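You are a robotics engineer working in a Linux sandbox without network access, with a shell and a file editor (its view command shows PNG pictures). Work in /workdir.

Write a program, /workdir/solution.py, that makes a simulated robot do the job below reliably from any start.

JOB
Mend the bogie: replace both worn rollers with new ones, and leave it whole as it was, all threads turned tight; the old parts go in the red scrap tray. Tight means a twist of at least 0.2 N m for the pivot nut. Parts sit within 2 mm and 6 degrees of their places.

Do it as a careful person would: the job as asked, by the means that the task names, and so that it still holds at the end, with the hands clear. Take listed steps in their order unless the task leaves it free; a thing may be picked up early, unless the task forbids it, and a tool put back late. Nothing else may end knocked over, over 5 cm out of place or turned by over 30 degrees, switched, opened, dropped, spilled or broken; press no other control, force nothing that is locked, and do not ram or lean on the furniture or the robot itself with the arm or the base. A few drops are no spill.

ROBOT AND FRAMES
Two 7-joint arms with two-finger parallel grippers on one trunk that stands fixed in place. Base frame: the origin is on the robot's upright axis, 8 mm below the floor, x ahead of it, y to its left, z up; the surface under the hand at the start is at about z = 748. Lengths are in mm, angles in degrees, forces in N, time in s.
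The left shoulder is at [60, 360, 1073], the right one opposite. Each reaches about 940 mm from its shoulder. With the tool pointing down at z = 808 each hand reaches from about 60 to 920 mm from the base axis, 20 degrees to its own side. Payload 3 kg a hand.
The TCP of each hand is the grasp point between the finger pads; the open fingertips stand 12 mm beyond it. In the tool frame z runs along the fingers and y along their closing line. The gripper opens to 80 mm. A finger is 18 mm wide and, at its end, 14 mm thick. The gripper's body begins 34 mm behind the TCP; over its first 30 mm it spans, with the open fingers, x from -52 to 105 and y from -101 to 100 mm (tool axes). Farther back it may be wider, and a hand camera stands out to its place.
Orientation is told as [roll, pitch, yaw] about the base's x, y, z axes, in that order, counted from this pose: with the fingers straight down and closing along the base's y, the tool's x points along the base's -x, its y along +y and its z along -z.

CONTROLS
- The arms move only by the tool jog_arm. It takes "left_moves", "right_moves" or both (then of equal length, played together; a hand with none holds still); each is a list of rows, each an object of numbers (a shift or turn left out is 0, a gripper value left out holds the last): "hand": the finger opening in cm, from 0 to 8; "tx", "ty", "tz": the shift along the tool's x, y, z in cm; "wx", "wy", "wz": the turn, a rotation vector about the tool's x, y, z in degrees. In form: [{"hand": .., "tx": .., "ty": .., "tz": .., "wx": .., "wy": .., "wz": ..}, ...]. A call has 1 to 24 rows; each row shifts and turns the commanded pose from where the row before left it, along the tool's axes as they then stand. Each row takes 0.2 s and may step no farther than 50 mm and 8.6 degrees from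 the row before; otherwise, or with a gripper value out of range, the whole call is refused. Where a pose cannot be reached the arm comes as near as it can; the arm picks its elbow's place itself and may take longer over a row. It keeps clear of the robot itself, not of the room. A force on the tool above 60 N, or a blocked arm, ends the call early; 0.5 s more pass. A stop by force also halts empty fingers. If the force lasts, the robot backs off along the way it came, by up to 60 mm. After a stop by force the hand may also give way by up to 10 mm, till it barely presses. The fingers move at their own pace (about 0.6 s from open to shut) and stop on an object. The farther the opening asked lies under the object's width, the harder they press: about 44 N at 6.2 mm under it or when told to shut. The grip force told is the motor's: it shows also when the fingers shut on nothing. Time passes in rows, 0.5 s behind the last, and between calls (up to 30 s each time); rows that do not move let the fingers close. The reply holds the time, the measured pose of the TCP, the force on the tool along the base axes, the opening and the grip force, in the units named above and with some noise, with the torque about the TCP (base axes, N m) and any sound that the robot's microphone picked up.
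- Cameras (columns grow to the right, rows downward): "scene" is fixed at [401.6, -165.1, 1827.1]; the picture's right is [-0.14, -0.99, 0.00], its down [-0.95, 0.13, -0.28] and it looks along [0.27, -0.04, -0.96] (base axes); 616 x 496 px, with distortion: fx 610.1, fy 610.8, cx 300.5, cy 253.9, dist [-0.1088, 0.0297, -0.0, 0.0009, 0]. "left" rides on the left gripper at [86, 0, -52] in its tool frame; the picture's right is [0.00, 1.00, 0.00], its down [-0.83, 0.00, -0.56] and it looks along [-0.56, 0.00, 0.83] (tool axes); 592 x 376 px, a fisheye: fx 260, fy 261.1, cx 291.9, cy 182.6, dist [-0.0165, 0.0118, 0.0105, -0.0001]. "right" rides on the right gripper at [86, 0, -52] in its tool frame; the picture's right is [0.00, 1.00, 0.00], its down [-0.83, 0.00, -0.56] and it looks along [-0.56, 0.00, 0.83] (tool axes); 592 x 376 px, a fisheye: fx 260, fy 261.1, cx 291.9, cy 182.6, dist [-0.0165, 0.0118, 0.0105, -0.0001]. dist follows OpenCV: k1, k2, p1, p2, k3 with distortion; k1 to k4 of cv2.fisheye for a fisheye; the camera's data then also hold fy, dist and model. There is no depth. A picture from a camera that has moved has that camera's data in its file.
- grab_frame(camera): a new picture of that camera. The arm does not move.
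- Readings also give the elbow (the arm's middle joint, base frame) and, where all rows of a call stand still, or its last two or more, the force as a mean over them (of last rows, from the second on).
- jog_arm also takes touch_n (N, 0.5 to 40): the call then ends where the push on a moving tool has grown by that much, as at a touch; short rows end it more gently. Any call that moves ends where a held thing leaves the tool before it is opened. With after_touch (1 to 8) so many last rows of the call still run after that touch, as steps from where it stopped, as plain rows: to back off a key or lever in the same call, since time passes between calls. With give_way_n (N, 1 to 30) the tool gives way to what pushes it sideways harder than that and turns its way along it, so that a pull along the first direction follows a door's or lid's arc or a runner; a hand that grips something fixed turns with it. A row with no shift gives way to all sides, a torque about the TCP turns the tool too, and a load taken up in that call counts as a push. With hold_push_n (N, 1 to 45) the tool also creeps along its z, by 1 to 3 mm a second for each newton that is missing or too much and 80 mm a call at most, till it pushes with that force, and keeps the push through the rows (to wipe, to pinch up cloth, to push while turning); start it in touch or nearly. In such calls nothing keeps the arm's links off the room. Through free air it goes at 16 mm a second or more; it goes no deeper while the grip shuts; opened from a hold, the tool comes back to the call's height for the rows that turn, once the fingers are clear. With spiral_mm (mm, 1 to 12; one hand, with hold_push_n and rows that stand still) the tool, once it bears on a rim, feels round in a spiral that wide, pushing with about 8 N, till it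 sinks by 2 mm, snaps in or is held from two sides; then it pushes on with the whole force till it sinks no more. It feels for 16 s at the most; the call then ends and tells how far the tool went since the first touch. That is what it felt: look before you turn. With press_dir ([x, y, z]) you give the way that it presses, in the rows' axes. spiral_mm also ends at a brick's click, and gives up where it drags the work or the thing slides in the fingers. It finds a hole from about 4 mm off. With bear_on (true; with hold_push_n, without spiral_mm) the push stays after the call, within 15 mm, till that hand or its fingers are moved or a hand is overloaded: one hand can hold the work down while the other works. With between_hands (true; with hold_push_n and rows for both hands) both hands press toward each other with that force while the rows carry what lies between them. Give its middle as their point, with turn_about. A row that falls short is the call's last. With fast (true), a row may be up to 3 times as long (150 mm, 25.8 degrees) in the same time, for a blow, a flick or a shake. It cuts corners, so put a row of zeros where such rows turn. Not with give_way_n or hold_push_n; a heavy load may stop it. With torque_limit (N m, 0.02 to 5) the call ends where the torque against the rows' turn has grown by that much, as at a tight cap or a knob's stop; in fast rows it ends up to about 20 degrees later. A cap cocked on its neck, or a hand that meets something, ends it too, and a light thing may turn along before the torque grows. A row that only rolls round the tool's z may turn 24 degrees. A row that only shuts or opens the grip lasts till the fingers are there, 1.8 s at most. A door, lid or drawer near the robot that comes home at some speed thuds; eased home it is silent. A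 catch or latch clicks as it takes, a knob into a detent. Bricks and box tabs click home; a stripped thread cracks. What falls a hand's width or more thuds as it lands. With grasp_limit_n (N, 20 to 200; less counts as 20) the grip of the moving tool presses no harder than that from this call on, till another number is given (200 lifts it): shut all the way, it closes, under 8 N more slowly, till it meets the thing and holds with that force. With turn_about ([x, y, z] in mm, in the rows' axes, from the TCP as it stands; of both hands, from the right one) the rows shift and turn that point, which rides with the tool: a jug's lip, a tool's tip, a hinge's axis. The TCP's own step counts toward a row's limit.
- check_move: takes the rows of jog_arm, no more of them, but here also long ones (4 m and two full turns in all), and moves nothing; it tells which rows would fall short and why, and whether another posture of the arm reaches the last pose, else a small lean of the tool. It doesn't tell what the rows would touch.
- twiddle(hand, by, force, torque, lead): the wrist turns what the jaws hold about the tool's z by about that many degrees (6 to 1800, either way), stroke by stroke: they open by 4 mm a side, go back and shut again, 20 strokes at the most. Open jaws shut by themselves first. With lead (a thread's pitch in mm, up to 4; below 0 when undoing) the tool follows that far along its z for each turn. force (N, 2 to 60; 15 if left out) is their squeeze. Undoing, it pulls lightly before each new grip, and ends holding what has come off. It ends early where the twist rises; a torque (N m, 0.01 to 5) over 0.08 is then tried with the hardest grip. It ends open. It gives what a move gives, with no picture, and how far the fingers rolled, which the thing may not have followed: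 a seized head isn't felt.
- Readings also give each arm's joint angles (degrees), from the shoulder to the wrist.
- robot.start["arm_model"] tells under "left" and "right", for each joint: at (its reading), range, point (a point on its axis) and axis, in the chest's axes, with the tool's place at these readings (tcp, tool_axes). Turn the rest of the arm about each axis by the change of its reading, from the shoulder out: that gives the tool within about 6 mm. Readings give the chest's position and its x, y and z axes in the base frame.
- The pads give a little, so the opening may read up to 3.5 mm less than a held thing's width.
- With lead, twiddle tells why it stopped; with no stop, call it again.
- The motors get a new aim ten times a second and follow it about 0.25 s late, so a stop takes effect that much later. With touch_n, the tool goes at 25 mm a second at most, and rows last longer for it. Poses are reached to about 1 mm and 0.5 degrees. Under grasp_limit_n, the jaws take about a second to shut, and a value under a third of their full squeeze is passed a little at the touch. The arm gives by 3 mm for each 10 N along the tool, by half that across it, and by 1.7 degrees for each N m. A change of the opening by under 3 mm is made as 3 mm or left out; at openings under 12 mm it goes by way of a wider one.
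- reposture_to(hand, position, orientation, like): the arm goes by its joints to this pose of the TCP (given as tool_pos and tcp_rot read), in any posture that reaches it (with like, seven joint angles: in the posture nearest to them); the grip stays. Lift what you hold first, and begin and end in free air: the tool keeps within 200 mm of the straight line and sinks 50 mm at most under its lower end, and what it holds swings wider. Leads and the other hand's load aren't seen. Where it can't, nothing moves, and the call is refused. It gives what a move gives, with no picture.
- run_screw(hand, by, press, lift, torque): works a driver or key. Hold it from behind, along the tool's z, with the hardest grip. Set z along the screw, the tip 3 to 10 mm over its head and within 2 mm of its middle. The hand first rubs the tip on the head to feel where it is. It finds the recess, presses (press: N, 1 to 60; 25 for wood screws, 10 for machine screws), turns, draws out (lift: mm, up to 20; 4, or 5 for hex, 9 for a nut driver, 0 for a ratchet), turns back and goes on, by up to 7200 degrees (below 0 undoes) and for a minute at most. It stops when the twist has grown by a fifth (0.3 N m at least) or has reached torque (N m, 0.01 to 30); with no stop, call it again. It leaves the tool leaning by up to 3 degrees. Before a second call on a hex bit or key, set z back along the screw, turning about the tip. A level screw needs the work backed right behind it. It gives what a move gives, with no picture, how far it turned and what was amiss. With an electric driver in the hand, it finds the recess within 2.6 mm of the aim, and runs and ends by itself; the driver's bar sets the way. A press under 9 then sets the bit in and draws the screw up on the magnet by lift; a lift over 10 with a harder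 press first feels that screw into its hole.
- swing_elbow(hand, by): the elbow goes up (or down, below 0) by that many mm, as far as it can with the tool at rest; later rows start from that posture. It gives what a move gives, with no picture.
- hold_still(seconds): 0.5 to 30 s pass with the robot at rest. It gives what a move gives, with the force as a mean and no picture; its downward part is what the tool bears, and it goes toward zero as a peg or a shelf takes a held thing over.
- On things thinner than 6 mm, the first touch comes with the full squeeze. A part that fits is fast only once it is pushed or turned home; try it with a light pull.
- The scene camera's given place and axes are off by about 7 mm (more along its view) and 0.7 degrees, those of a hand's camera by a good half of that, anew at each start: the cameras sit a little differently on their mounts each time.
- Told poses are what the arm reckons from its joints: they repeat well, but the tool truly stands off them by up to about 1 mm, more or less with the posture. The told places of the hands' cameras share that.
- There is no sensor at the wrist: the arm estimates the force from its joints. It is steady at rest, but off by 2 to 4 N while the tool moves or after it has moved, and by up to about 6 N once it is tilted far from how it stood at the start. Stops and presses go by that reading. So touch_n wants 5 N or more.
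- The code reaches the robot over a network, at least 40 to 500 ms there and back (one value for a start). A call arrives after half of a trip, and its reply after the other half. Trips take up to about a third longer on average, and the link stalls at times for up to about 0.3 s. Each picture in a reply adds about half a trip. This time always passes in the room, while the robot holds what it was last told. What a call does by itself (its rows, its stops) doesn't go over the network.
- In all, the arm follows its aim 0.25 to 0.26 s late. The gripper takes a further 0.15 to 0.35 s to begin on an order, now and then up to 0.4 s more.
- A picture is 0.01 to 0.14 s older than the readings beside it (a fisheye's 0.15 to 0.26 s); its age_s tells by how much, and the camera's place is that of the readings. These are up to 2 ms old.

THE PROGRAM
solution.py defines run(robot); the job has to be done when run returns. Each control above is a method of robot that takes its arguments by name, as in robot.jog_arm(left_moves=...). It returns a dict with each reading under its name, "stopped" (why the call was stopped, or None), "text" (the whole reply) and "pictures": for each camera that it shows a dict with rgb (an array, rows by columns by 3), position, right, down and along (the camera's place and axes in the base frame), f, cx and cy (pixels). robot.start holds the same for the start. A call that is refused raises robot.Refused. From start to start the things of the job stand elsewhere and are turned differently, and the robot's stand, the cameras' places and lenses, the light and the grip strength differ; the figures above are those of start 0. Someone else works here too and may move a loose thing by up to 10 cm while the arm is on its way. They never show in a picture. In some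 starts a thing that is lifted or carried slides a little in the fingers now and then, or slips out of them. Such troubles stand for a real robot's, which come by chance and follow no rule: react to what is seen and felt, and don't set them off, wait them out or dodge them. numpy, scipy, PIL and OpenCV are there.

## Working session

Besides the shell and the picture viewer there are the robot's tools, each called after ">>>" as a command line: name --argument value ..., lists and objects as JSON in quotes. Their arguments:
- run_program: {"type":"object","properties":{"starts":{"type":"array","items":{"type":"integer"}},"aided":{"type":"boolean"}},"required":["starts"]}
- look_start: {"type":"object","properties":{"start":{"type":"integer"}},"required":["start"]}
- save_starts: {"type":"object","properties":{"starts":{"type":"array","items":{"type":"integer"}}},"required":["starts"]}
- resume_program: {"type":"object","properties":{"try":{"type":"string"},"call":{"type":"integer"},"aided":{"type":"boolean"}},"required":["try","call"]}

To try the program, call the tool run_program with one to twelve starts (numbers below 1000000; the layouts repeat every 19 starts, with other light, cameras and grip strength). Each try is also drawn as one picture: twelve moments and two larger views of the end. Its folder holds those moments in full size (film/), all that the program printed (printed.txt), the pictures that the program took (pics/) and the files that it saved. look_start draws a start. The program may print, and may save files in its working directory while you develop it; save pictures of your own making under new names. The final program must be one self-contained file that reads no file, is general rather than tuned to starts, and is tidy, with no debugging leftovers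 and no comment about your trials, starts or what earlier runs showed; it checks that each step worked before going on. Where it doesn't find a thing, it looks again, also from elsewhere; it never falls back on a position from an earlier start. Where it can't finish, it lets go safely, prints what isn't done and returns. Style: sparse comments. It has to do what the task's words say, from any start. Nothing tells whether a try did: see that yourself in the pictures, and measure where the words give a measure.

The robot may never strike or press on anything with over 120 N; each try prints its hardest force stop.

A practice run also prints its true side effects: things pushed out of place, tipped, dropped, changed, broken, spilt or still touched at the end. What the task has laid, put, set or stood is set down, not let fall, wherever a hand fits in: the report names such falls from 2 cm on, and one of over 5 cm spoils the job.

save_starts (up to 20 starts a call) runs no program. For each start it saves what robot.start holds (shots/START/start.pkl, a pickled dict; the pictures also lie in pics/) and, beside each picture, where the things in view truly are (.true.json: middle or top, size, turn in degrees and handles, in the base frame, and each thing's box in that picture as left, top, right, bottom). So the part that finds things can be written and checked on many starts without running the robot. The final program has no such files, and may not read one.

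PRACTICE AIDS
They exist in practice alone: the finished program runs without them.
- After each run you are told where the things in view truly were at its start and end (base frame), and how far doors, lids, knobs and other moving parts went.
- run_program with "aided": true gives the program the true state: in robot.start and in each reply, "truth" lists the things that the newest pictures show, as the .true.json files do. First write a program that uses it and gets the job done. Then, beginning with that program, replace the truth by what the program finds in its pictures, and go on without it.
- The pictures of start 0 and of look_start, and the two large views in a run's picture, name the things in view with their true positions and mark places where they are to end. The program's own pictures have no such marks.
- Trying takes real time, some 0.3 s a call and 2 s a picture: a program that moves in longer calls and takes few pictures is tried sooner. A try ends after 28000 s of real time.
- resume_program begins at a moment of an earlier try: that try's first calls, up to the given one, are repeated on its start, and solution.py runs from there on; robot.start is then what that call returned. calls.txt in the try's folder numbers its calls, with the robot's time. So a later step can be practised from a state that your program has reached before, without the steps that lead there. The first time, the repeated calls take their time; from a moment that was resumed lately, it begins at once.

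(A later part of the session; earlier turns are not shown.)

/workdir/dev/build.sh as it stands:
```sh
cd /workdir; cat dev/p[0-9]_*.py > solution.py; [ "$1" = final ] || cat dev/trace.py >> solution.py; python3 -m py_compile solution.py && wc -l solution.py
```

>>> run_program --starts '[400,51,143,182,121,158,3,8]' --aided true

```text
start 400: the program ran to its end; ended at 887 s after 377 calls; force stops 0; side effects: none; picture: runs/041_start400/film.png
truly, at the start (base frame, mm): side plate middle [756.0, 94.0, 842.0], turned -85.0 degrees; new roller middle [646.0, 251.0, 768.0], turned -109.0 degrees; new roller middle [800.0, 271.0, 768.0], turned 84.0 degrees; pivot nut middle [756.0, 94.0, 854.0], turned -85.0 degrees; worn roller middle [752.0, 142.0, 806.0], turned -85.0 degrees; worn roller middle [761.0, 46.0, 806.0], turned -85.0 degrees; red scrap tray top [792.0, -123.0, 742.0], turned -85.0 degrees; red steel tray middle [792.0, -123.0, 756.0], turned -85.0 degrees
truly, at the end (base frame, mm): side plate middle [756.0, 94.0, 842.0], turned -85.0 degrees; new roller middle [646.0, 251.0, 768.0], turned -109.0 degrees; new roller middle [800.0, 271.0, 768.0], turned 84.0 degrees; pivot nut middle [616.0, 13.0, 745.0], turned -60.0 degrees; worn roller middle [752.0, 142.0, 806.0], turned -85.0 degrees; worn roller middle [761.0, 46.0, 806.0], turned -85.0 degrees; red scrap tray top [792.0, -123.0, 742.0], turned -85.0 degrees
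105s 108s t881 TROUBLE transfer the pivot nut could not be brought to its place ()
Stopped because the pivot nut could not be brought to its place (). Not done: exp.

start 51: the program ran to its end; ended at 623 s after 270 calls; force stops 0; side effects: none; picture: runs/041_start51/film.png
truly, at the start (base frame, mm): side plate middle [768.0, -119.0, 839.0], turned -97.0 degrees; new roller middle [866.0, -32.0, 765.0], turned -17.0 degrees; new roller middle [710.0, 183.0, 765.0], turned -158.0 degrees; pivot nut middle [768.0, -119.0, 854.0], turned 64.0 degrees; worn roller middle [773.0, -71.0, 803.0], turned -97.0 degrees; worn roller middle [762.0, -167.0, 803.0], turned -97.0 degrees; red scrap tray top [757.0, -339.0, 739.0], turned -97.0 degrees
truly, at the end (base frame, mm): side plate middle [768.0, -119.0, 839.0], turned -97.0 degrees; new roller middle [866.0, -32.0, 765.0], turned -17.0 degrees; new roller middle [710.0, 183.0, 765.0], turned -158.0 degrees; pivot nut middle [591.0, -245.0, 742.0], turned -140.0 degrees; worn roller middle [773.0, -71.0, 803.0], turned -97.0 degrees; worn roller middle [762.0, -167.0, 803.0], turned -97.0 degrees; red scrap tray top [757.0, -339.0, 739.0], turned -97.0 degrees; red steel tray middle [757.0, -339.0, 753.0], turned -97.0 degrees
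t270 TROUBLE pick the jaws did not close on the pivot nut
t303 TROUBLE follow the pivot nut is no longer where it was
78s t487 TROUBLE follow the pivot nut is no longer where it was
t538 TROUBLE put the right arm did not get through: it falls short
Stopped because the pivot nut could not be brought to its place (the pivot nut is no longer where it was; the right arm did not get through: it falls short). Not done: exp.
The right arm could not withdraw: the right arm falls short.

start 143: the program ran to its end; ended at 693 s after 355 calls; force stops 0; side effects: none; picture: runs/041_start143/film.png
truly, at the start (base frame, mm): side plate middle [797.0, -102.0, 853.0], turned -96.0 degrees; new roller middle [655.0, -99.0, 779.0], turned 64.0 degrees; new roller middle [738.0, 141.0, 779.0], turned 61.0 degrees; pivot nut middle [797.0, -102.0, 870.0], turned -106.0 degrees; worn roller middle [802.0, -54.0, 817.0], turned -96.0 degrees; worn roller middle [792.0, -149.0, 817.0], turned -96.0 degrees; red scrap tray top [788.0, -322.0, 753.0], turned -96.0 degrees; red steel tray middle [788.0, -322.0, 767.0], turned -96.0 degrees
truly, at the end (base frame, mm): side plate middle [797.0, -102.0, 853.0], turned -96.0 degrees; new roller middle [655.0, -99.0, 779.0], turned 64.0 degrees; new roller middle [738.0, 141.0, 779.0], turned 61.0 degrees; pivot nut middle [637.0, 19.0, 757.0], turned -60.0 degrees; worn roller middle [802.0, -54.0, 817.0], turned -96.0 degrees; worn roller middle [792.0, -149.0, 817.0], turned -96.0 degrees; red scrap tray top [788.0, -322.0, 753.0], turned -96.0 degrees
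67s 99s t688 TROUBLE transfer the pivot nut could not be brought to its place ()
Stopped because the pivot nut could not be brought to its place (). Not done: exp.

start 182: the program ran to its end; ended at 777 s after 340 calls; force stops 0; side effects: none; picture: runs/041_start182/film.png
truly, at the start (base frame, mm): side plate middle [760.0, -116.0, 839.0], turned -94.0 degrees; new roller middle [651.0, -13.0, 765.0], turned -66.0 degrees; new roller middle [764.0, 181.0, 765.0], turned 65.0 degrees; pivot nut middle [760.0, -116.0, 854.0], turned -16.0 degrees; worn roller middle [764.0, -68.0, 803.0], turned -94.0 degrees; worn roller middle [756.0, -164.0, 803.0], turned -94.0 degrees; red scrap tray top [758.0, -337.0, 739.0], turned -94.0 degrees
truly, at the end (base frame, mm): side plate middle [760.0, -116.0, 839.0], turned -94.0 degrees; new roller middle [651.0, -13.0, 765.0], turned -65.0 degrees; new roller middle [764.0, 181.0, 765.0], turned 65.0 degrees; pivot nut middle [594.0, -177.0, 748.0], turned -49.0 degrees; worn roller middle [764.0, -68.0, 803.0], turned -94.0 degrees; worn roller middle [756.0, -164.0, 803.0], turned -94.0 degrees; red scrap tray top [758.0, -337.0, 739.0], turned -94.0 degrees; red steel tray middle [758.0, -337.0, 753.0], turned -94.0 degrees; wheel leaflet middle [1031.0, -220.0, 867.0], turned -85.0 degrees
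101s t540 TROUBLE follow the pivot nut is no longer where it was
132s t653 TROUBLE follow the pivot nut is no longer where it was
t719 TROUBLE find the left arm falls short
t734 TROUBLE find the left arm falls short
Stopped because the pivot nut could not be brought to its place (the left arm falls short; the pivot nut is no longer where it was). Not done: exp.
The left arm could not withdraw: the left arm falls short.

start 121: the program ran to its end; ended at 737 s after 302 calls; force stops 0; side effects: none; picture: runs/041_start121/film.png
truly, at the start (base frame, mm): side plate middle [762.0, 68.0, 840.0], turned -87.0 degrees; new roller middle [852.0, 252.0, 766.0], turned 73.0 degrees; new roller middle [781.0, 410.0, 766.0], turned -165.0 degrees; pivot nut middle [762.0, 68.0, 853.0], turned -87.0 degrees; worn roller middle [760.0, 116.0, 804.0], turned -87.0 degrees; worn roller middle [764.0, 20.0, 804.0], turned -87.0 degrees; red scrap tray top [787.0, -151.0, 740.0], turned -87.0 degrees; red steel tray middle [787.0, -151.0, 754.0], turned -87.0 degrees
truly, at the end (base frame, mm): side plate middle [762.0, 68.0, 840.0], turned -87.0 degrees; new roller middle [852.0, 252.0, 766.0], turned 73.0 degrees; new roller middle [781.0, 410.0, 766.0], turned -165.0 degrees; pivot nut middle [622.0, 48.0, 744.0], turned 149.0 degrees; worn roller middle [759.0, 115.0, 804.0], turned -88.0 degrees; worn roller middle [764.0, 20.0, 804.0], turned -87.0 degrees; red scrap tray top [787.0, -151.0, 740.0], turned -87.0 degrees
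105s t498 TROUBLE follow the pivot nut is no longer where it was
t732 TROUBLE transfer the pivot nut could not be brought to its place (the pivot nut is no longer where it was)
Stopped because the pivot nut could not be brought to its place (the pivot nut is no longer where it was). Not done: exp.

start 158: the program ran to its end; ended at 614 s after 295 calls; force stops 0; side effects: none; picture: runs/041_start158/film.png
truly, at the start (base frame, mm): side plate middle [747.0, 51.0, 835.0], turned -86.0 degrees; new roller middle [763.0, 249.0, 761.0], turned -11.0 degrees; new roller middle [635.0, 297.0, 761.0], turned -10.0 degrees; pivot nut middle [747.0, 51.0, 849.0], turned 81.0 degrees; worn roller middle [743.0, 99.0, 799.0], turned -86.0 degrees; worn roller middle [750.0, 3.0, 799.0], turned -86.0 degrees; red scrap tray top [776.0, -167.0, 735.0], turned -86.0 degrees
truly, at the end (base frame, mm): side plate middle [747.0, 51.0, 835.0], turned -86.0 degrees; new roller middle [763.0, 249.0, 761.0], turned -11.0 degrees; new roller middle [635.0, 297.0, 761.0], turned -10.0 degrees; pivot nut middle [606.0, 32.0, 739.0], turned -90.0 degrees; worn roller middle [743.0, 99.0, 799.0], turned -86.0 degrees; worn roller middle [750.0, 3.0, 799.0], turned -86.0 degrees; red scrap tray top [776.0, -167.0, 735.0], turned -86.0 degrees
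78s t608 TROUBLE transfer the pivot nut could not be brought to its place ()
Stopped because the pivot nut could not be brought to its place (). Not done: exp.

start 3: the program ran to its end; ended at 545 s after 214 calls; force stops 0; side effects: none; picture: runs/041_start3/film.png
truly, at the start (base frame, mm): side plate middle [778.0, 70.0, 841.0], turned -84.0 degrees; new roller middle [620.0, 100.0, 767.0], turned 15.0 degrees; new roller middle [671.0, 338.0, 767.0], turned 16.0 degrees; pivot nut middle [778.0, 70.0, 854.0], turned -84.0 degrees; worn roller middle [773.0, 118.0, 805.0], turned -84.0 degrees; worn roller middle [782.0, 22.0, 805.0], turned -84.0 degrees; red scrap tray top [814.0, -147.0, 741.0], turned -84.0 degrees; red steel tray middle [814.0, -147.0, 755.0], turned -84.0 degrees
truly, at the end (base frame, mm): side plate middle [778.0, 70.0, 841.0], turned -84.0 degrees; new roller middle [620.0, 100.0, 767.0], turned 15.0 degrees; new roller middle [671.0, 338.0, 767.0], turned 16.0 degrees; pivot nut middle [638.0, -10.0, 745.0], turned -1.0 degrees; worn roller middle [773.0, 118.0, 805.0], turned -84.0 degrees; worn roller middle [782.0, 22.0, 805.0], turned -84.0 degrees; red scrap tray top [814.0, -147.0, 741.0], turned -84.0 degrees
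t441 TROUBLE pick the jaws did not close on the pivot nut
t539 TROUBLE transfer the pivot nut could not be brought to its place (the jaws did not close on the pivot nut; the pivot nut slippe
Stopped because the pivot nut could not be brought to its place (the jaws did not close on the pivot nut; the pivot nut slipped out). Not done: exp.

start 8: the program ran to its end; ended at 798 s after 334 calls; force stops 0; side effects: none; picture: runs/041_start8/film.png
truly, at the start (base frame, mm): side plate middle [769.0, -121.0, 853.0], turned -93.0 degrees; new roller middle [827.0, 204.0, 779.0], turned 91.0 degrees; new roller middle [615.0, -39.0, 779.0], turned -13.0 degrees; pivot nut middle [769.0, -121.0, 869.0], turned -168.0 degrees; worn roller middle [771.0, -73.0, 817.0], turned -93.0 degrees; worn roller middle [766.0, -169.0, 817.0], turned -93.0 degrees; red scrap tray top [773.0, -341.0, 753.0], turned -93.0 degrees; red steel tray middle [773.0, -341.0, 767.0], turned -93.0 degrees
truly, at the end (base frame, mm): side plate middle [769.0, -121.0, 853.0], turned -93.0 degrees; new roller middle [827.0, 204.0, 779.0], turned 91.0 degrees; new roller middle [615.0, -39.0, 779.0], turned -13.0 degrees; pivot nut middle [662.0, -187.0, 762.0], turned -70.0 degrees; worn roller middle [771.0, -73.0, 817.0], turned -93.0 degrees; worn roller middle [766.0, -169.0, 817.0], turned -93.0 degrees; red scrap tray top [773.0, -341.0, 753.0], turned -93.0 degrees; red steel tray middle [773.0, -341.0, 767.0], turned -93.0 degrees
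t259 TROUBLE put the right arm falls short
88s 72s t594 TROUBLE follow the pivot nut is no longer where it was
t740 TROUBLE follow the pivot nut is no longer where it was
t768 TROUBLE follow the pivot nut is no longer where it was
Stopped because the pivot nut could not be brought to its place (the pivot nut is no longer where it was). Not done: exp.
```

```bash
cd /workdir; sh dev/build.sh final
```

```text
1559 solution.py
```

```bash
cd /workdir; ls; ls runs | tail -30; wc -l dev/p*.py solution.py; cat dev/build.sh; cat dev/sh.sh
```

```text
__pycache__
dev
pics
runs
shots
solution.py
start0
v
039_start12
039_start15
039_start17
039_start18
039_start2
039_start4
039_start5
039_start6
039_start7
039_start9
040_start302
040_start400
040_start401
040_start402
040_start403
040_start404
040_start405
040_start406
040_start407
040_start408
040_start409
040_start410
041_start121
041_start143
041_start158
041_start182
041_start3
041_start400
041_start51
041_start8
   103 dev/p1_geom.py
   118 dev/p2_parts.py
   339 dev/p3_vision.py
   228 dev/p4_arm.py
   771 dev/p5_job.py
    29 dev/plan_test.py
  1559 solution.py
  3147 total
cd /workdir; cat dev/p[0-9]_*.py > solution.py; [ "$1" = final ] || cat dev/trace.py >> solution.py; python3 -m py_compile solution.py && wc -l solution.py
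grep -v "pic#[0-9]* [a-z]* $" | sed -E 's/ q\[[^]]*\]//; s/ +jog_arm//; s/ dy0.0//; s/seated=False //' | cut -c1-${1:-170}
```

```bash
cd /workdir; cat dev/p5_job.py
```

```text
CRUISE = 200.0
CLIMB = 40.0
DETOURS = (150, 100), (170, 60), (115, 130), (190, 170)
WORK_AREA = (720, 0), (330, 640)

# Where an item is to go: poses() lists the choices, entry is how far it slides over a pin, watch is an item to be
# looked at first, toll weighs against a mere stop on the way, and hover is the room left for the fingers under it.
Goal = namedtuple("Goal", "poses reached entry watch toll hover", defaults=(0, None, 0, 0))


class Item:
    """A loose part. seats are its places on the bogie; lost means that pose is only where it was last known."""

    def __init__(self, part, pose, seats=(), seated=False):
        self.part, self.pose, self.seats, self.seated = part, pose, seats, seated
        self.lost = False
        self.missed_at = []


def variants(part, pose):
    """The poses that look the same as this one."""
    if part is PLATE:
        return [pose]
    spins = range(0, 360, 60 if part is NUT else 15)
    return [Pose(pose.p, pose.R @ flip @ spin(a)) for flip in (np.eye(3), UPSIDE_DOWN) for a in spins]


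def finger_depth(tilt):
    return FINGERTIP * np.cos(np.radians(tilt)) + 10 * abs(np.sin(np.radians(tilt)))


def standing_grips(part, cramped):
    if part.hull is ROLLER_HULL:
        yaws = range(0, 360, 5 if cramped else 15)
        tilts = range(-54, 43, 3) if cramped else (0, 10, 18, 25, 32, -25, -35, -48)
        return [Pose(UP * (23 if cramped else 18), aim(yaw, tilt)) for yaw in yaws for tilt in tilts]
    if part is PLATE:
        yaws, spots = (0, 180), [(x, 1.2) for x in ((0, -25, 25) if cramped else (0,))]
    else:
        yaws, spots = range(0, 360, 30 if cramped else 60), [(0, 2)] + [(0, 6)] * cramped
    return [Pose(vec(x, 0, gap + finger_depth(tilt) - part.height / 2), aim(yaw, tilt))
            for x, gap in spots for yaw in yaws for tilt in (range(-30, 31, 15) if cramped else (0,))]


def lying_grips(part, cramped):
    """Grips in axes with x along the hole and z up."""
    if part is PLATE:
        return [Pose(vec(0, y, 22), aim(yaw, tilt)) for y in (0, -25, 25) for yaw in (90, 270) for tilt in (0, -20, 20)]
    if part is NUT:
        ways = [Pose(vec(-tilt / 15, 0, max(4, finger_depth(tilt) - 11)), aim(0, tilt)) for tilt in (-48, 0, 27)]
    else:
        ways = [Pose(vec(x, 0, 2 + 0.4 * abs(x)), aim(0, tilt))
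                for x, tilt in ((8, -55), (8, -40), (5, -20), (0, 0), (-5, 20), (-8, 35))]
    if cramped:
        rolls = (0,) if part is NUT else (0, -15, 15, -30, 30)
        ways = [Pose(np.zeros(3), turn([roll, 0, 0])) @ way for way in ways for roll in rolls]
        ways += [Pose(UP * 0.3 * part.width, aim(90, tilt)) for tilt in range(-55, 36, 10)]
    return [Pose(np.zeros(3), spin(yaw)) @ way for way in ways for yaw in (0, 180)]


def grips(item, cramped=False):
    """Tool poses at which the jaws can close on the item; many more, and shallower, for a cramped place."""
    pose = righted(item.part, item.pose)
    if lean(pose.R) < 45:
        return [pose @ grip for grip in standing_grips(item.part, cramped)]
    return [Pose(pose.p, pose.R[:, [2, 0, 1]]) @ grip for grip in lying_grips(item.part, cramped)]


def presses(item):
    """Tool poses at which the shut fingers bear on top of the item."""
    part, (p, R) = item.part, item.pose
    top = np.max(part.hull[np.abs(part.hull[:, 0]) < 30] @ R[2])
    tips = [Pose(np.zeros(3), aim(yaw, tilt)) @ Pose(vec(-7 * np.sign(tilt), 0, -FINGERTIP), np.eye(3))
            for yaw in range(0, 360, 10) for tilt in range(-40, 41, 4)]
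    aside = 25 * R[:, 0] if part is PLATE else 0.3 * part.height * R[:, 2] * [1, 1, 0]
    return [Pose(p + aside * k + UP * top + tip.p, tip.R) for k in (0, -1, 1) for tip in tips]


def above(tool, distance):
    """The tool pose drawn back upward, square to its closing line."""
    way = UP - tool.R[:, 1] * tool.R[2, 1]
    return Pose(tool.p + way * distance / norm(way), tool.R)


def places_of(goals):
    return [(goal, pose) for goal in goals if not (goal.watch and goal.watch.lost) for pose in goal.poses()]


def leeway(part):
    """How far a part may have slid down in the jaws."""
    return 9 + part.height / 4


def seat_tolerance(entry):
    """How close to its seat a part must be to be let go; a long pin guides it the rest of the way."""
    return max(3, entry / 8)


def opening_for(part, cramped=False):
    return min(80, part.width + (12 if cramped else 25))


class Job:
    def __init__(self, robot):
        readings = dict(robot.start)
        self.arms = [Arm(robot, hand, readings) for hand in ("left", "right")]
        self.bench = BENCH
        self.items = []
        self.main = self.bogie = self.map = None
        self.nut = self.plate = self.tray = None
        self.worn, self.new = [], []

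    # Getting about

    @property
    def cruise(self):
        return self.bench + CRUISE

    def park(self, arm):
        if not arm.is_at(arm.home, 10):
            self.fly(arm, arm.home)

    def fly(self, arm, goal, opening=None):
        arm.rise(self.cruise)
        if arm.is_twisted():
            arm.untwist()
        arm.move(goal.at_height(max(goal.p[2], self.cruise)), opening=opening)

    def safe_heights(self, arm, tools):
        """For each tool pose, the height at which the hand and its load clear what stands under them."""
        hull = arm.load.part.hull
        body = np.vstack([hand_points(arm.opening), arm.held.place(hull), arm.held.place(hull * [0.5, 0.5, 1])])
        solids, heights = np.array(self.solids()), []
        for tool in tools:
            points = np.vstack([tool.place(body), arm.wrist(tool) + WRIST_UNDERSIDE])
            ground = np.where(gaps(points, solids) < 8, solids[:, -1], self.bench).max(1)
            ground[self.map.room(points) < 15] = self.bench + STUD_TOP
            heights.append(tool.p[2] + np.max(ground - points[:, 2]) + leeway(arm.load.part))
        return np.array(heights)

    def low_way(self, arm, goal, via):
        level = arm.pose.p[2]
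        poses = arm.path(goal.at_height(level), 20, [self.bogie.at_height(level).place(point) for point in via])
        floor = self.safe_heights(arm, poses)
        floor[[0, -1]] = np.maximum(floor[[0, -1]], [level, goal.p[2]])
        floor, steps = ndimage.maximum_filter1d(floor, 3), np.arange(len(poses))
        return [pose.at_height(np.max(floor - CLIMB * np.abs(steps - k))) for k, pose in enumerate(poses)]

    def carry(self, arm, goal):
        """Takes the load to the goal with little height to fall; a roller goes round the front of the bogie."""
        part = arm.load.part
        ends = self.bogie.inverse().place(np.array([(tool @ arm.held).p for tool in (arm.pose, goal)]))
        sides = np.sign(ends[:, 0])
        at_pin = part.hull is ROLLER_HULL and np.hypot(*ends[:, :2].T).min() < PIN_OFFSET + 12
        turns = 0 if not at_pin else 2 if sides[0] != sides[1] else 1 if part is NEW else 0
        choices = [[vec(side * x, y, 0) for x, y in DETOURS] for side in sides[:turns]]
        way = min((self.low_way(arm, goal, via) for via in product(*choices)),
                  key=lambda poses: sum(((pose @ arm.held).p[2] - self.bench - part.height / 2) ** 2 for pose in poses))
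        arm.rise(way[0].p[2])
        arm.pass_through(way[1:])

    def travel(self, arm, goal, opening=None, within=3.0):
        for other in self.arms:
            if other is not arm:
                self.park(other)
        if apart(arm.pose, goal) > 12 or norm(rotvec(arm.pose.R.T @ goal.R)) > 12:
            self.fly(arm, goal, opening)
        if not arm.is_at(goal, within / 2):
            arm.move(goal, opening=opening, within=within)

    def nearest_arm(self, point):
        return min(self.arms, key=lambda arm: norm(arm.shoulder - point) + 100 * arm.is_at(arm.home, 10))

    def view_of(self, point, arm, swing=0, height=None):
        self.travel(arm, arm.viewpoint(point, height or self.cruise + 10 - point[2], swing), 80)
        return arm.look()

    def overview(self, attempt):
        """Pictures of the whole bench from both hands; each attempt takes them from elsewhere."""
        x, y, yaw = ((560, 260, -15), (620, 170, 10), (540, 440, -35))[attempt % 3]
        views = []
        for arm in self.arms:
            self.travel(arm, Pose(vec(x, y * arm.side, 1110), aim(yaw * arm.side, 15)), 80)
            views.append(arm.look())
        return views

    # Finding things

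    def survey(self):
        for attempt in range(3):
            views = self.overview(attempt)
            ways = [way for dz in (-15, -5, 5) for way in rests(PLATE, BENCH + PLATE_TOP - PLATE.height + dz)]
            for match in search(PLATE, views, ways, WORK_AREA, loose_z=10)[:2]:
                close = self.measure_bogie(match.pose) if match.contrast > 0.35 else None
                if close:
                    return self.take_stock(views + close)
        raise Trouble("the bogie cannot be found")

    def measure_bogie(self, plate):
        """Places the bogie and both hand cameras from close pictures of the side plate and one touch."""
        self.main, helper = sorted(self.arms, key=lambda arm: norm(arm.shoulder - plate.p))
        aside = [self.view_of(plate.p, helper, swing * helper.side, height) for swing, height in ((0, 150), (-35, 100))]
        views = [self.view_of(plate.p, self.main, 0, 140)]
        plate = fit(PLATE, plate, views, [10, 10, 6, 0, 0, 5], spans=(20, 14, 8, 5, 3))
        if agreement(PLATE, plate, views) < 0.45:
            return None
        plate = Pose(plate.p, spin(wrap(bearing(plate.R[:, 0]) - 90, 180) + 90))
        facing = bearing(plate.R[:, 0]) - 90
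        for swing, height in ((-130, 105), (-90, 70), (-35, 70), (30, 70)):
            self.main.move(Pose(plate.p + UP * height, aim(facing + swing * self.main.side)), within=1.9)
            views.append(self.main.look())
            plate = fit(PLATE, plate, views, [5, 5, 8, 0, 0, 5], spans=(20, 14, 8, 5, 3, 3), calibrate=True)
        if agreement(PLATE, plate, views) < 0.6:
            return None
        self.main.move(Pose(plate.p + UP * 40, aim(facing)), opening=46, within=1.9)
        if not self.main.creep(self.main.pose.raised(-40), step=2):
            raise Trouble("the side plate cannot be felt")
        top = self.main.pose.p[2] - FINGERTIP
        self.main.rise(top + 60)
        if abs(top - plate.p[2] - PLATE.height / 2) > 8:
            raise Trouble("the side plate is not where it is seen")
        plate = plate.at_height(top - PLATE.height / 2)
        plate = fit(PLATE, plate, views, [5, 5, 0, 0, 0, 5], spans=(10, 6, 4, 3, 3), calibrate=True)
        fit(PLATE, plate, aside, [0.3, 0.3, 0.3, 0, 0, 0], spans=(20, 14, 8, 5, 3, 3), calibrate=True)
        self.bench = top - PLATE_TOP
        self.bogie = plate.at_height(self.bench)
        return views + aside

    def take_stock(self, views):
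        bogie = self.bogie
        plate_seat = bogie.raised(PLATE_TOP - PLATE.height / 2)
        nut_seat = bogie.raised(PLATE_TOP + THREAD_LENGTH + NUT.height / 2)
        pins = [bogie @ Pose(vec(side * PIN_OFFSET, 0, ROLLER_SEAT + NEW.height / 2), np.eye(3)) for side in (-1, 1)]
        self.plate = Item(PLATE, plate_seat, [plate_seat], seated=True)
        self.nut = Item(NUT, nut_seat, [nut_seat], seated=True)
        self.worn = [Item(WORN, pin, pins, seated=True) for pin in pins]
        self.tray = Item(TRAY, bogie)
        self.new = [Item(NEW, bogie, pins) for _ in pins]
        self.items = [self.plate, self.nut, *self.worn]
        self.map = BenchMap(views, self.bench, self.solids(), bogie.p)
        for item in (self.tray, *self.new):
            if not self.recognise(item, views[:2], WORK_AREA):
                self.comb_bench(item)
            self.items.append(item)
        self.new.sort(key=lambda item: -min(norm(item.pose.p - arm.shoulder) for arm in self.arms))
        self.map = BenchMap(views, self.bench, self.solids(), bogie.p)

    def solids(self, *without):
        known = [item for item in self.items if item not in without and not item.lost
                 and all(arm.load is not item for arm in self.arms)]
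        return frame_solids(self.bogie) + [s for item in known for s in solids_of(item.part, item.pose)]

    def in_tray(self, pose, margin=0):
        return bool(np.all(np.abs(self.tray.pose.inverse().place(pose.p)[:2]) < TRAY_HALF - margin))

    def is_free(self, item, pose):
        """Whether no part of the same shape is known to be there."""
        return all(apart(other.pose, pose) > 40 for other in self.items
                   if other is not item and not other.lost and other.part.hull is item.part.hull)

    def recognise(self, item, views, area):
        """Seeks the item on its seats and in an area of the bench; in three views, however it may have fallen."""
        part, solids = item.part, self.solids(item)
        for view in views:
            view.solids = solids
        for seat in item.seats:
            if self.is_free(item, seat) and sits_at(part, seat, views):
                item.pose, item.seated, item.lost = seat, True, False
                return True

        def possible(point):
            return self.may_hold(item, point) and not inside(point[None], solids)[0]

        matches = search(part, views, rests(part, self.bench), area, possible)
        if len(views) > 2 and part is not TRAY:
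            if part is not NUT:
                matches += search(part, views, leans(part, self.bench), area, possible)
            for level in (25, PLATE_TOP):
                matches += search(part, views, rests(part, self.bench + level), (self.bogie.p[:2], (90, 90)))
        for _, agreed, score, pose in sorted(matches, key=lambda match: -match.merit):
            if len(views) < 3 and part is not TRAY and self.in_tray(pose):
                pose = fit(part, pose.raised(TRAY_FLOOR), views, sliding(part, pose, 10))
                agreed = agreement(part, pose, views)
            doubt = (0.22 if pose.p[2] < self.bench + 25 else 0.33) * (part is NUT and len(views) > 2)
            plain = agreed > 0.45 and score > 0.3 and agreed * score > doubt
            if plain and self.may_hold(item, pose.p) and self.has_room(part, pose, solids) and self.is_free(item, pose):
                item.pose, item.seated, item.lost = righted(part, pose), False, False
                if part is PLATE and item.pose.R[:, 0] @ self.bogie.R[:, 0] < 0:
                    item.pose = Pose(pose.p, item.pose.R @ spin(180))
                return True
        return False

    def may_hold(self, item, point):
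        """Whether the item can be there: one that has been found before can only have moved to bare bench."""
        if sum(norm((point - place.p)[:2]) < 15 for place in item.missed_at) > 1:
            return False
        return self.map.room(point) > -12 if item in self.items else self.map.holds(point)

    def has_room(self, part, pose, solids):
        outline = pose.place(part.hull)
        underside = outline[:, 2].min()
        if part is NUT:
            buried, borne = inside(np.array([pose.at_height(underside + dz).p for dz in (4, -6)]), solids, 5)
< truncated lines 304-433 >
        return Goal(poses, reached, toll=toll, hover=hover)

    def stops(self, item, toll=0):
        """Ways to set the item down for a new grip, the handiest first."""
        stops = [self.on_bench(item, toll=toll)]
        if item.part.hull is not ROLLER_HULL:
            stops.append(self.on_bench(item, (0, 15, 165, 180), toll + 10, hover=7))
        if item.part is PLATE:
            return stops + [self.on_bench(item, (60, 120), toll + 40, hover=1)]
        return stops + [self.on_bench(item, (90,), toll + 40)]

    def into_tray(self, item):
        def poses():
            z = TRAY_FLOOR + (WORN.height - TRAY.height) / 2
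            grid = [*product((-52, 52), (0, -25, 25)), *product((-63, 63), (-38, 38))]
            spots = [self.tray.pose @ Pose(vec(x, y, z), np.eye(3)) for x, y in grid]
            others = [other.pose for other in self.items if other is not item and other is not self.tray]
            room = [min(apart(spot, other) for other in others) for spot in spots]
            spots = [spot for spot, r in zip(spots, room) if r >= min(90, max(room))][:6:2]
            return [pose for spot in spots for pose in variants(WORN, spot)]

        def reached():
            return self.in_tray(item.pose, 25) and item.pose.p[2] < self.bench + TRAY_FLOOR + 38

        return Goal(poses, reached, watch=self.tray)

    def onto_bogie(self, item):
        def poses():
            return [pose for seat in item.seats if self.is_free(item, seat) for pose in variants(item.part, seat)]

        top = PLATE_TOP if item.part is NEW else STUD_TOP
        entry = self.bench + top - (item.seats[0].p[2] - item.part.height / 2)
        return Goal(poses, lambda: item.seated, entry)

    # Moving parts

    def transfer(self, item, goal):
        """Brings the item to the goal, by way of the bench if one grip does not suit both places or gave trouble."""
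        troubles, toll, regrip = [], 8, False
        for _ in range(24):
            stops = self.stops(item, toll)
            arm = next((arm for arm in self.arms if arm.load is item), None)
            try:
                if not arm:
                    for sought in (goal.watch, item):
                        if sought and sought.lost:
                            self.find(sought)
                    if goal.reached():
                        return
                    regrip = item.part is not WORN and lean(item.pose.R) > 5
                    arm = self.pick(item, stops if regrip else [goal] + stops)
                if arm:
                    regrip |= apart(arm.pose, arm.pose @ arm.held) > 18
                    self.put(arm, stops if regrip else [goal] + stops)
                    toll += 15
            except Trouble as trouble:
                troubles.append(str(trouble))
                regrip = True
                self.recover()
                if troubles.count(str(trouble)) > 4:
                    break
        raise Trouble(f"the {item.part.name} could not be brought to its place ({'; '.join(set(troubles))})")

    def recover(self):
        """Opens empty hands and lifts both clear, even if a load is lost on the way."""
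        for arm in self.arms:
            for _ in range(3):
                with suppress(Trouble):
                    if not arm.load:
                        arm.jaws(max(arm.opening, 50))
                    arm.rise(self.safe_heights(arm, [arm.pose])[0] if arm.load else self.cruise, 20)
                    if arm.is_twisted():
                        arm.rise(self.cruise)
                        arm.untwist()
                    break

    def approach(self, arm, item, tool, opening):
        """Goes to just above a tool pose at the item, keeping an eye on it; returns that pose, or None if it moved."""
        arm.target, relative = tool, item.pose.inverse() @ tool
        if not item.seated:
            back = (self.cruise - tool.p[2]) / tool.R[2, 2] * (lean(tool.R) < 40)
            lookout = Pose(tool.p + tool.R[:, 2] * back, tool.R).at_height(self.cruise)
            self.travel(arm, arm.within_reach(lookout, LONGEST_STRETCH), 80)
            if not self.follow(item, arm.look()):
                return None
        hand, solids, height = hand_points(opening or 80), self.solids(item), 42
        while inside(above(item.pose @ relative, height - 5).place(hand), solids, 2).any():
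            height += 10
        self.travel(arm, above(item.pose @ relative, height + 13), opening or 80, within=1.9)
        if not item.seated and not self.follow(item, arm.look()):
            return None
        if not opening:
            arm.jaws(0)
        arm.move(above(item.pose @ relative, height), opening=opening, within=1.5)
        return item.pose @ relative

    def pick(self, item, goals):
        """Takes the item and returns the arm, or None if the item has moved instead."""
        if item is self.nut and item.seated:
            return self.unscrew()
        part, item.pose = item.part, righted(item.part, item.pose)
        plan = self.best_grip(item, places_of(goals))
        if not plan:
            return self.drag(item)
        arm, grip, opening = plan
        grip = self.approach(arm, item, grip, opening)
        if not grip:
            return None
        if arm.creep(grip) and arm.pose.p[2] > grip.p[2] + 2.5:
            item.lost = not item.seated
            raise arm.mishap(f"the fingers touched something on the way to the {part.name}")
        in_sight = part is not NUT and not item.seated and lean(item.pose.R) < 5
        if in_sight and not self.follow(item, arm.look()):
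            return None
        arm.jaws(0)
        width = part.height if abs(grip.R[:, 1] @ item.pose.R[:, 2]) > 0.7 else part.width
        if not 0.85 * width - 2 < arm.opening < width + 5:
            arm.jaws(opening)
            item.lost = True
            raise arm.mishap(f"the jaws did not close on the {part.name}")
        self.lift(arm, item)
        return arm

    def drag(self, item):
        """Slides an item that cannot be gripped where it lies, with the shut fingers on top of it."""
        plan = None if item.seated else self.best_drag(item)
        if not plan:
            item.lost = True
            item.missed_at.append(item.pose)
            raise Trouble(f"no hand can get at the {item.part.name}")
        arm, press, shift = plan
        press = self.approach(arm, item, press, 0)
        if press:
            item.lost = True
            force = 6 + item.part.height / 5
            arm.creep(press, touch=6)
            arm.bear_down([STILL] * 8, force)
            if not arm.is_at(press, 12):
                raise arm.mishap(f"the {item.part.name} cannot be felt")
            arm.bear_down(arm.rows(Pose(arm.pose.p + shift, arm.pose.R), 7), force)
            arm.rise(arm.pose.p[2] + 30, 10)

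    def lift(self, arm, item):
        held = arm.pose.inverse() @ item.pose
        arm.load, arm.held, arm.span = item, Pose(held.p * [1, 0, 1], held.R), arm.opening
        item.seated = False
        arm.rise(self.safe_heights(arm, [arm.pose])[0], 10)

    def put(self, arm, goals):
        item = arm.load
        arm.check_grip()
        effort, goal, pose = self.best_place(arm, item, arm.held, places_of(goals), slack=3)
        if effort == np.inf:
            raise Trouble(f"there is no place for the {item.part.name}")
        arm.target = pose @ arm.held.inverse()
        lookout = goal.entry + leeway(item.part) + TRAY.height * bool(goal.watch)
        self.carry(arm, arm.target.raised(lookout))
        view = arm.check_grip()
        if self.best_place(arm, item, arm.held, [(goal, pose)], slack=6)[0] == np.inf:
            return
        if goal.watch:
            view.screens.append((arm.pose @ arm.held).place(item.part.hull))
            view.open = view.open_pixels()
            if not self.follow(goal.watch, view):
                return
        tool = pose @ arm.held.inverse()
        if not arm.is_at(tool.raised(lookout), 1.0):
            arm.move(tool.raised(lookout), within=1.0)
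        touched = arm.creep(tool.raised(-8 - goal.hover))
        if goal.entry:
            arm.press_home(pose, goal.entry)
        slack = seat_tolerance(goal.entry) if goal.entry else 6 + goal.hover
        if abs(arm.load_over(pose)) > slack:
            arm.check_grip()
        if not touched or abs(arm.load_over(pose)) > slack:
            raise arm.mishap(f"the {item.part.name} did not come to rest where it should")
        item.pose = pose if goal.entry else Pose((arm.pose @ arm.held).p, pose.R).at_height(pose.p[2])
        item.seated, arm.load = bool(goal.entry), None
        arm.jaws(opening_for(item.part))
        arm.rise(arm.pose.p[2] + 25, 8)
        arm.rise(arm.pose.p[2] + 40)
        if goal.hover:
            item.lost = True
        elif not item.seated:
            self.follow(item, arm.look())
        elif item is not self.nut:
            item.lost = not sits_at(item.part, pose, [arm.look()])

    # The nut

    def see_nut(self):
        """Looks at the nut on the stud and returns its gap above the side plate."""
        arm, stud = self.main, self.bogie.raised(PLATE_TOP + NUT.height / 2)
        for swing in (-90, -30, -130):
            facing = bearing(stud.R[:, 0]) - 90
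            self.travel(arm, Pose(stud.p + UP * 58, aim(facing + swing * arm.side)), 50, within=1.9)
            views = [arm.look()]
            fits = [fit(NUT, Pose(stud.p + UP * gap, spin(yaw)), views, [0.3, 0.3, 3, 0, 0, 10], spans=(4, 3, 3))
                    for gap in range(0, 16, 3) for yaw in range(0, 60, 12)]
            pose = max(fits, key=lambda pose: agreement(NUT, pose, views))
            pose = fit(NUT, pose, views, [0.3, 0.3, 3, 0, 0, 10], spans=(3, 3, 3, 3))
            if agreement(NUT, pose, views) > 0.62:
                self.nut.pose = stud.at_height(max(pose.p[2], stud.p[2]))._replace(R=pose.R)
                return pose.p[2] - stud.p[2]
        self.nut.lost = True
        raise Trouble("the nut is not seen on the stud")

    def straddle_nut(self, above=1.0):
        """Sets the open jaws round the flats of the nut on the stud."""
        arm = self.main
        grip = min(grips(self.nut), key=lambda grip: abs(arm.roll(grip))).raised(above)
        arm.move(grip.raised(25), opening=44, within=1.5)
        arm.creep(grip)
        if not arm.is_at(grip, 3):
            raise Trouble("the fingers do not get round the nut")
        if apart(arm.pose, grip) > 0.6:
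            arm.move(grip, within=0.8)

    def draw_nut(self):
        """Pulls lightly at the straddled nut and lifts it away if it is off its thread."""
        arm, start = self.main, self.main.pose
        arm.jaws(0)
        if not 21 < arm.opening < 30 or arm.creep(start.raised(8), touch=10):
            arm.move(start, opening=44)
            return False
        self.nut.pose = Pose(arm.pose.p - UP * 8, spin(yaw_of(arm.pose.R) + 30 * (arm.opening > 26.5)))
        self.lift(arm, self.nut)
        return True

    def unscrew(self):
        arm = self.main
        for _ in range(6):
            gap = self.see_nut()
            self.straddle_nut()
            if gap > THREAD_LENGTH - 1.5 and self.draw_nut():
                return arm
            stopped = arm.call("twiddle", hand=arm.hand, by=-1800, force=45, lead=-2) or ""
            if "come off" in stopped and self.draw_nut():
                return arm
            if "too hard" in stopped and gap > THREAD_LENGTH / 2:
                arm.call("twiddle", hand=arm.hand, by=180, force=25, lead=2, torque=0.3)
            arm.jaws(44)
            arm.rise(arm.pose.p[2] + 30)
        raise Trouble("the nut does not come off")

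    def nut_holds(self):
        """Turns the nut with the hardest grip; a tight one stays, and its corners spread the jaws."""
        arm = self.main
        self.straddle_nut(0)
        arm.jaws(0)
        on_flats = arm.opening
        arm.jog([{"wz": 2.0}] * 10 + [STILL] * 2)
        spread = arm.opening - on_flats
        arm.jaws(44)
        arm.rise(arm.pose.p[2] + 30)
        return spread > 1.2

    def tighten(self):
        arm = self.main
        for _ in range(10):
            try:
                self.transfer(self.nut, self.onto_bogie(self.nut))
                gap = self.see_nut()
                if gap < 1.5 and self.nut_holds():
                    return
                if gap < 1.5:
                    self.see_nut()
                self.straddle_nut(2.5 if gap < 7 else 1.0)
                arm.call("twiddle", hand=arm.hand, by=1800, force=25, lead=2, torque=0.4)
                arm.jaws(44)
                arm.rise(arm.pose.p[2] + 30)
            except Trouble:
                self.recover()
        raise Trouble("the nut does not get tight")

    # The job

    def open_bogie(self):
        for item in (self.nut, self.plate):
            self.transfer(item, self.on_bench(item))

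    def scrap_rollers(self):
        for item in self.worn:
            self.transfer(item, self.into_tray(item))

    def rebuild(self):
        for item in (*self.new, self.plate):
            self.transfer(item, self.onto_bogie(item))

    def check_tray(self):
        view = self.view_of(self.tray.pose.p, self.nearest_arm(self.tray.pose.p))
        for item in (self.tray, *self.worn):
            with suppress(Trouble):
                self.follow(item, view)
        self.scrap_rollers()

    def steps(self):
        return [("find the bogie and the parts", self.survey),
                ("take off the nut and the side plate", self.open_bogie),
                ("put the worn rollers in the tray", self.scrap_rollers),
                ("fit the new rollers and the side plate", self.rebuild),
                ("fit the nut and turn it tight", self.tighten),
                ("check the scrap tray", self.check_tray)]

    def let_go(self, arm):
        """Sets the load down on a free spot or, failing that, on whatever is under it."""
        for _ in range(3):
            try:
                if arm.load:
                    self.put(arm, self.stops(arm.load))
            except Trouble:
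                self.recover()
        if arm.load:
            arm.creep(arm.pose.at_height(self.bench))
            arm.load = None
            arm.jaws(arm.opening + 15)

    def withdraw(self):
        for arm in sorted(self.arms, key=lambda arm: not arm.load):
            try:
                self.let_go(arm)
                self.park(arm)
            except Trouble as trouble:
                print(f"The {arm.hand} arm could not withdraw: {trouble}.")
                self.recover()


def run(robot):
    job = Job(robot)
    steps = job.steps()
    try:
        while steps:
            steps[0][1]()
            steps.pop(0)
        print("The bogie is mended.")
    except Exception as trouble:
        print(f"Stopped because {trouble}. Not done: {'; '.join(name for name, _ in steps)}.")
    job.withdraw()
```

```bash
cd /workdir; sed -n 296,436p dev/p5_job.py
```

```text
            return False
        return self.map.room(point) > -12 if item in self.items else self.map.holds(point)

    def has_room(self, part, pose, solids):
        outline = pose.place(part.hull)
        underside = outline[:, 2].min()
        if part is NUT:
            buried, borne = inside(np.array([pose.at_height(underside + dz).p for dz in (4, -6)]), solids, 5)
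            if buried or not (borne or underside < self.bench + 6):
                return False
        return inside(outline, solids, -3).mean() < 0.2 and underside > self.bench - 6

    def comb_bench(self, item):
        for attempt in range(3):
            if self.recognise(item, self.overview(attempt), WORK_AREA):
                return
        item.missed_at.clear()
        raise Trouble(f"the {item.part.name} cannot be found")

    def find(self, item):
        """Looks for an item from three sides where it was last known, and then wherever an overview shows it."""
        for _ in range(6):
            spot, item.lost = item.pose.at_height(self.bench), True
            arm = self.nearest_arm(spot.p)
            views = [self.view_of(spot.p, arm, swing * arm.side) for swing in (-80, 0, 80)]
            if not self.recognise(item, views, (spot.p[:2], (250, 250))):
                item.missed_at.append(spot)
                self.comb_bench(item)
            elif apart(spot, item.pose) < 80:
                return

    def follow(self, item, view):
        """Updates the item's pose from a picture; tells whether it still lies about where it was."""
        before, view.solids = item.pose, self.solids(item)
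        pose = fit(item.part, before, [view], sliding(item.part, before, 6), spans=(12, 8, 5, 3, 3))
        if agreement(item.part, pose, [view]) < (0.55 if item.part is NUT else 0.4):
            item.lost = True
            raise Trouble(f"the {item.part.name} is no longer where it was")
        item.pose = pose
        return apart(before, pose) < 10 and norm(rotvec(before.R.T @ pose.R)) < 10

    # Choosing grips and places

    def effort(self, arm, tool, hand, solids, slack=0):
        """How awkward a tool pose is; infinite if it is out of reach or the hand would hit something."""
        stretches = arm.stretch(tool), arm.stretch(tool.at_height(self.cruise))
        if max(stretches) > LONGEST_STRETCH + slack or min(stretches) < SHORTEST_STRETCH - 5 * slack:
            return np.inf
        if abs(arm.roll(tool)) > 145 + slack or tool.R[2, 2] > -0.5 or abs(tool.R[2, 1]) > 0.55:
            return np.inf
        points = np.vstack([tool.place(hand), arm.wrist(tool) + WRIST_UNDERSIDE])
        low = points[points[:, 2] < max(points[:, 2].min(), self.bench + STUD_TOP) + 20]
        clearance = np.maximum(gaps(low, solids), 4 * (low[:, 2:] - np.array(solids)[:, -1])).min(0)
        if clearance.min() < 3 - slack or low[:, 2].min() < self.bench + 0.5 - slack:
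            return np.inf
        room = np.min(self.map.room(points) + 0.25 * (points[:, 2] - self.bench))
        mishaps = sum(apart(pose, tool) < 30 and norm(rotvec(pose.R.T @ tool.R)) < 20 for pose in arm.mishaps)
        posture = lean(tool.R) / 12 + 6 * abs(tool.R[2, 1]) + ((arm.roll(tool) - 25) / 90) ** 2
        turning = abs(arm.roll(tool) - arm.roll(arm.pose)) / 60 if arm.load else 0
        squeeze = np.sum(np.maximum(0, 22 - clearance) ** 2) / 60 + max(0, 20 - room) / 6
        return posture + turning + squeeze + max(0, max(stretches) - 660) / 15 + 10 * mishaps

    def best_place(self, arm, item, held, places, slack=0):
        """The least effort, with its goal and pose, among (goal, pose) pairs."""
        hand, solids, to_tool = hand_points(opening_for(item.part)), self.solids(item), held.inverse()
        options = [(goal.toll + self.effort(arm, pose @ to_tool, hand, solids, slack), goal, pose)
                   for goal, pose in places]
        return min(options, key=lambda option: option[0], default=(np.inf, None, None))

    def best_grip(self, item, places):
        """The arm, grip and opening that suit both the place where the item lies and one of the others."""
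        solids, least, best = self.solids(item), np.inf, None
        for cramped in (False, True):
            opening = opening_for(item.part, cramped)
            hand, toll = hand_points(opening), 3 * cramped
            options = [(self.effort(arm, grip, hand, solids) + toll + apart(grip, item.pose) ** 2 / 50, arm, grip)
                       for grip in grips(item, cramped) for arm in self.arms]
            for effort, arm, grip in sorted(options, key=lambda option: option[0])[:150]:
                if effort < least:
                    worthwhile = [(goal, pose) for goal, pose in places if effort + goal.toll < least]
                    effort += self.best_place(arm, item, grip.inverse() @ item.pose, worthwhile)[0]
                if effort < least:
                    least, best = effort, (arm, grip, opening)
            if least < 12:
                break
        return best

    def best_drag(self, item):
        """The arm, the press and the shift that slide the item to a more open place."""
        outline, solids, hand = item.pose.place(item.part.hull), self.solids(item), hand_points(0)
        walls = [s for s in solids if s[-1] > outline[:, 2].min() + 3]
        snags, room = inside(outline, walls, -1).sum(), min(0, self.map.room(outline).min() - 5)

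        def passable(shift):
            return inside(outline + shift, walls, -2).sum() <= snags and self.map.room(outline + shift).min() >= room

        rolls = item.part.hull is ROLLER_HULL and lean(item.pose.R) > 45
        headings = circle(1, count=2 if rolls else 24) @ spin(bearing(item.pose.R[:, 2])).T
        shifts = [shift for heading in headings for shift in takewhile(passable, np.outer(range(5, 150, 5), heading))]
        shifts = np.array([np.zeros(3)] + [shift for shift in shifts if norm(shift) > 22])
        gains = self.appeal(item, item.pose.p + shifts, walls)[0]
        starts = [(self.effort(arm, press, hand, solids), arm, press) for press in presses(item) for arm in self.arms]
        starts = sorted(starts, key=lambda start: start[0])[:24]
        for k in takewhile(bool, np.argsort(-gains)):
            options = [(effort + max(self.effort(arm, Pose(press.p + shifts[k] * share, press.R), hand, solids)
                                     for share in np.linspace(0.1, 1, 7)), arm, press)
                       for effort, arm, press in starts]
            effort, arm, press = min(options, key=lambda option: option[0])
            if effort < np.inf:
                return arm, press, shifts[k]
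        return None

    def appeal(self, item, points, solids):
        """How well each point of the bench suits the item, and the room there; a roller's should suit both arms."""
        room = np.minimum(gaps(points, solids).min(1), self.map.room(points) - 30) - size_of(item.part)
        arms = self.arms if item.part.hull is ROLLER_HULL else [self.main]
        reach = np.max([np.linalg.norm((points - arm.shoulder)[:, :2], axis=1) for arm in arms], 0)
        distance = np.linalg.norm((points - self.bogie.p)[:, :2], axis=1)
        return np.minimum(room, 70) - 0.15 * distance - np.maximum(reach - 700, 0) / len(arms) ** 2, room

    def free_spots(self, item, count=3):
        points = self.bogie.p + lattice((-300, 0), (-300, 300), (0, 0), step=20)
        merit, room = self.appeal(item, points, self.solids(item))
        spots = []
        for k in np.argsort(-merit):
            if room[k] > 5 and len(spots) < count and all(norm(points[k] - spot) > 50 for spot in spots):
                spots.append(points[k])
        return spots

    def on_bench(self, item, tips=(0, 180), toll=0, hover=0):
        def poses():
            ways = [resting(item.part, spin(yaw) @ turn([tip, 0, 0]), hover)
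                    for yaw in range(0, 360, 30) for tip in tips]
            return [Pose(spot + way.p, way.R) for spot in self.free_spots(item) for way in ways]

        def reached():
            return lean(item.pose.R) < 5 and item.pose.p[2] < self.bench + item.part.height / 2 + 3

        return Goal(poses, reached, toll=toll, hover=hover)

    def stops(self, item, toll=0):
```

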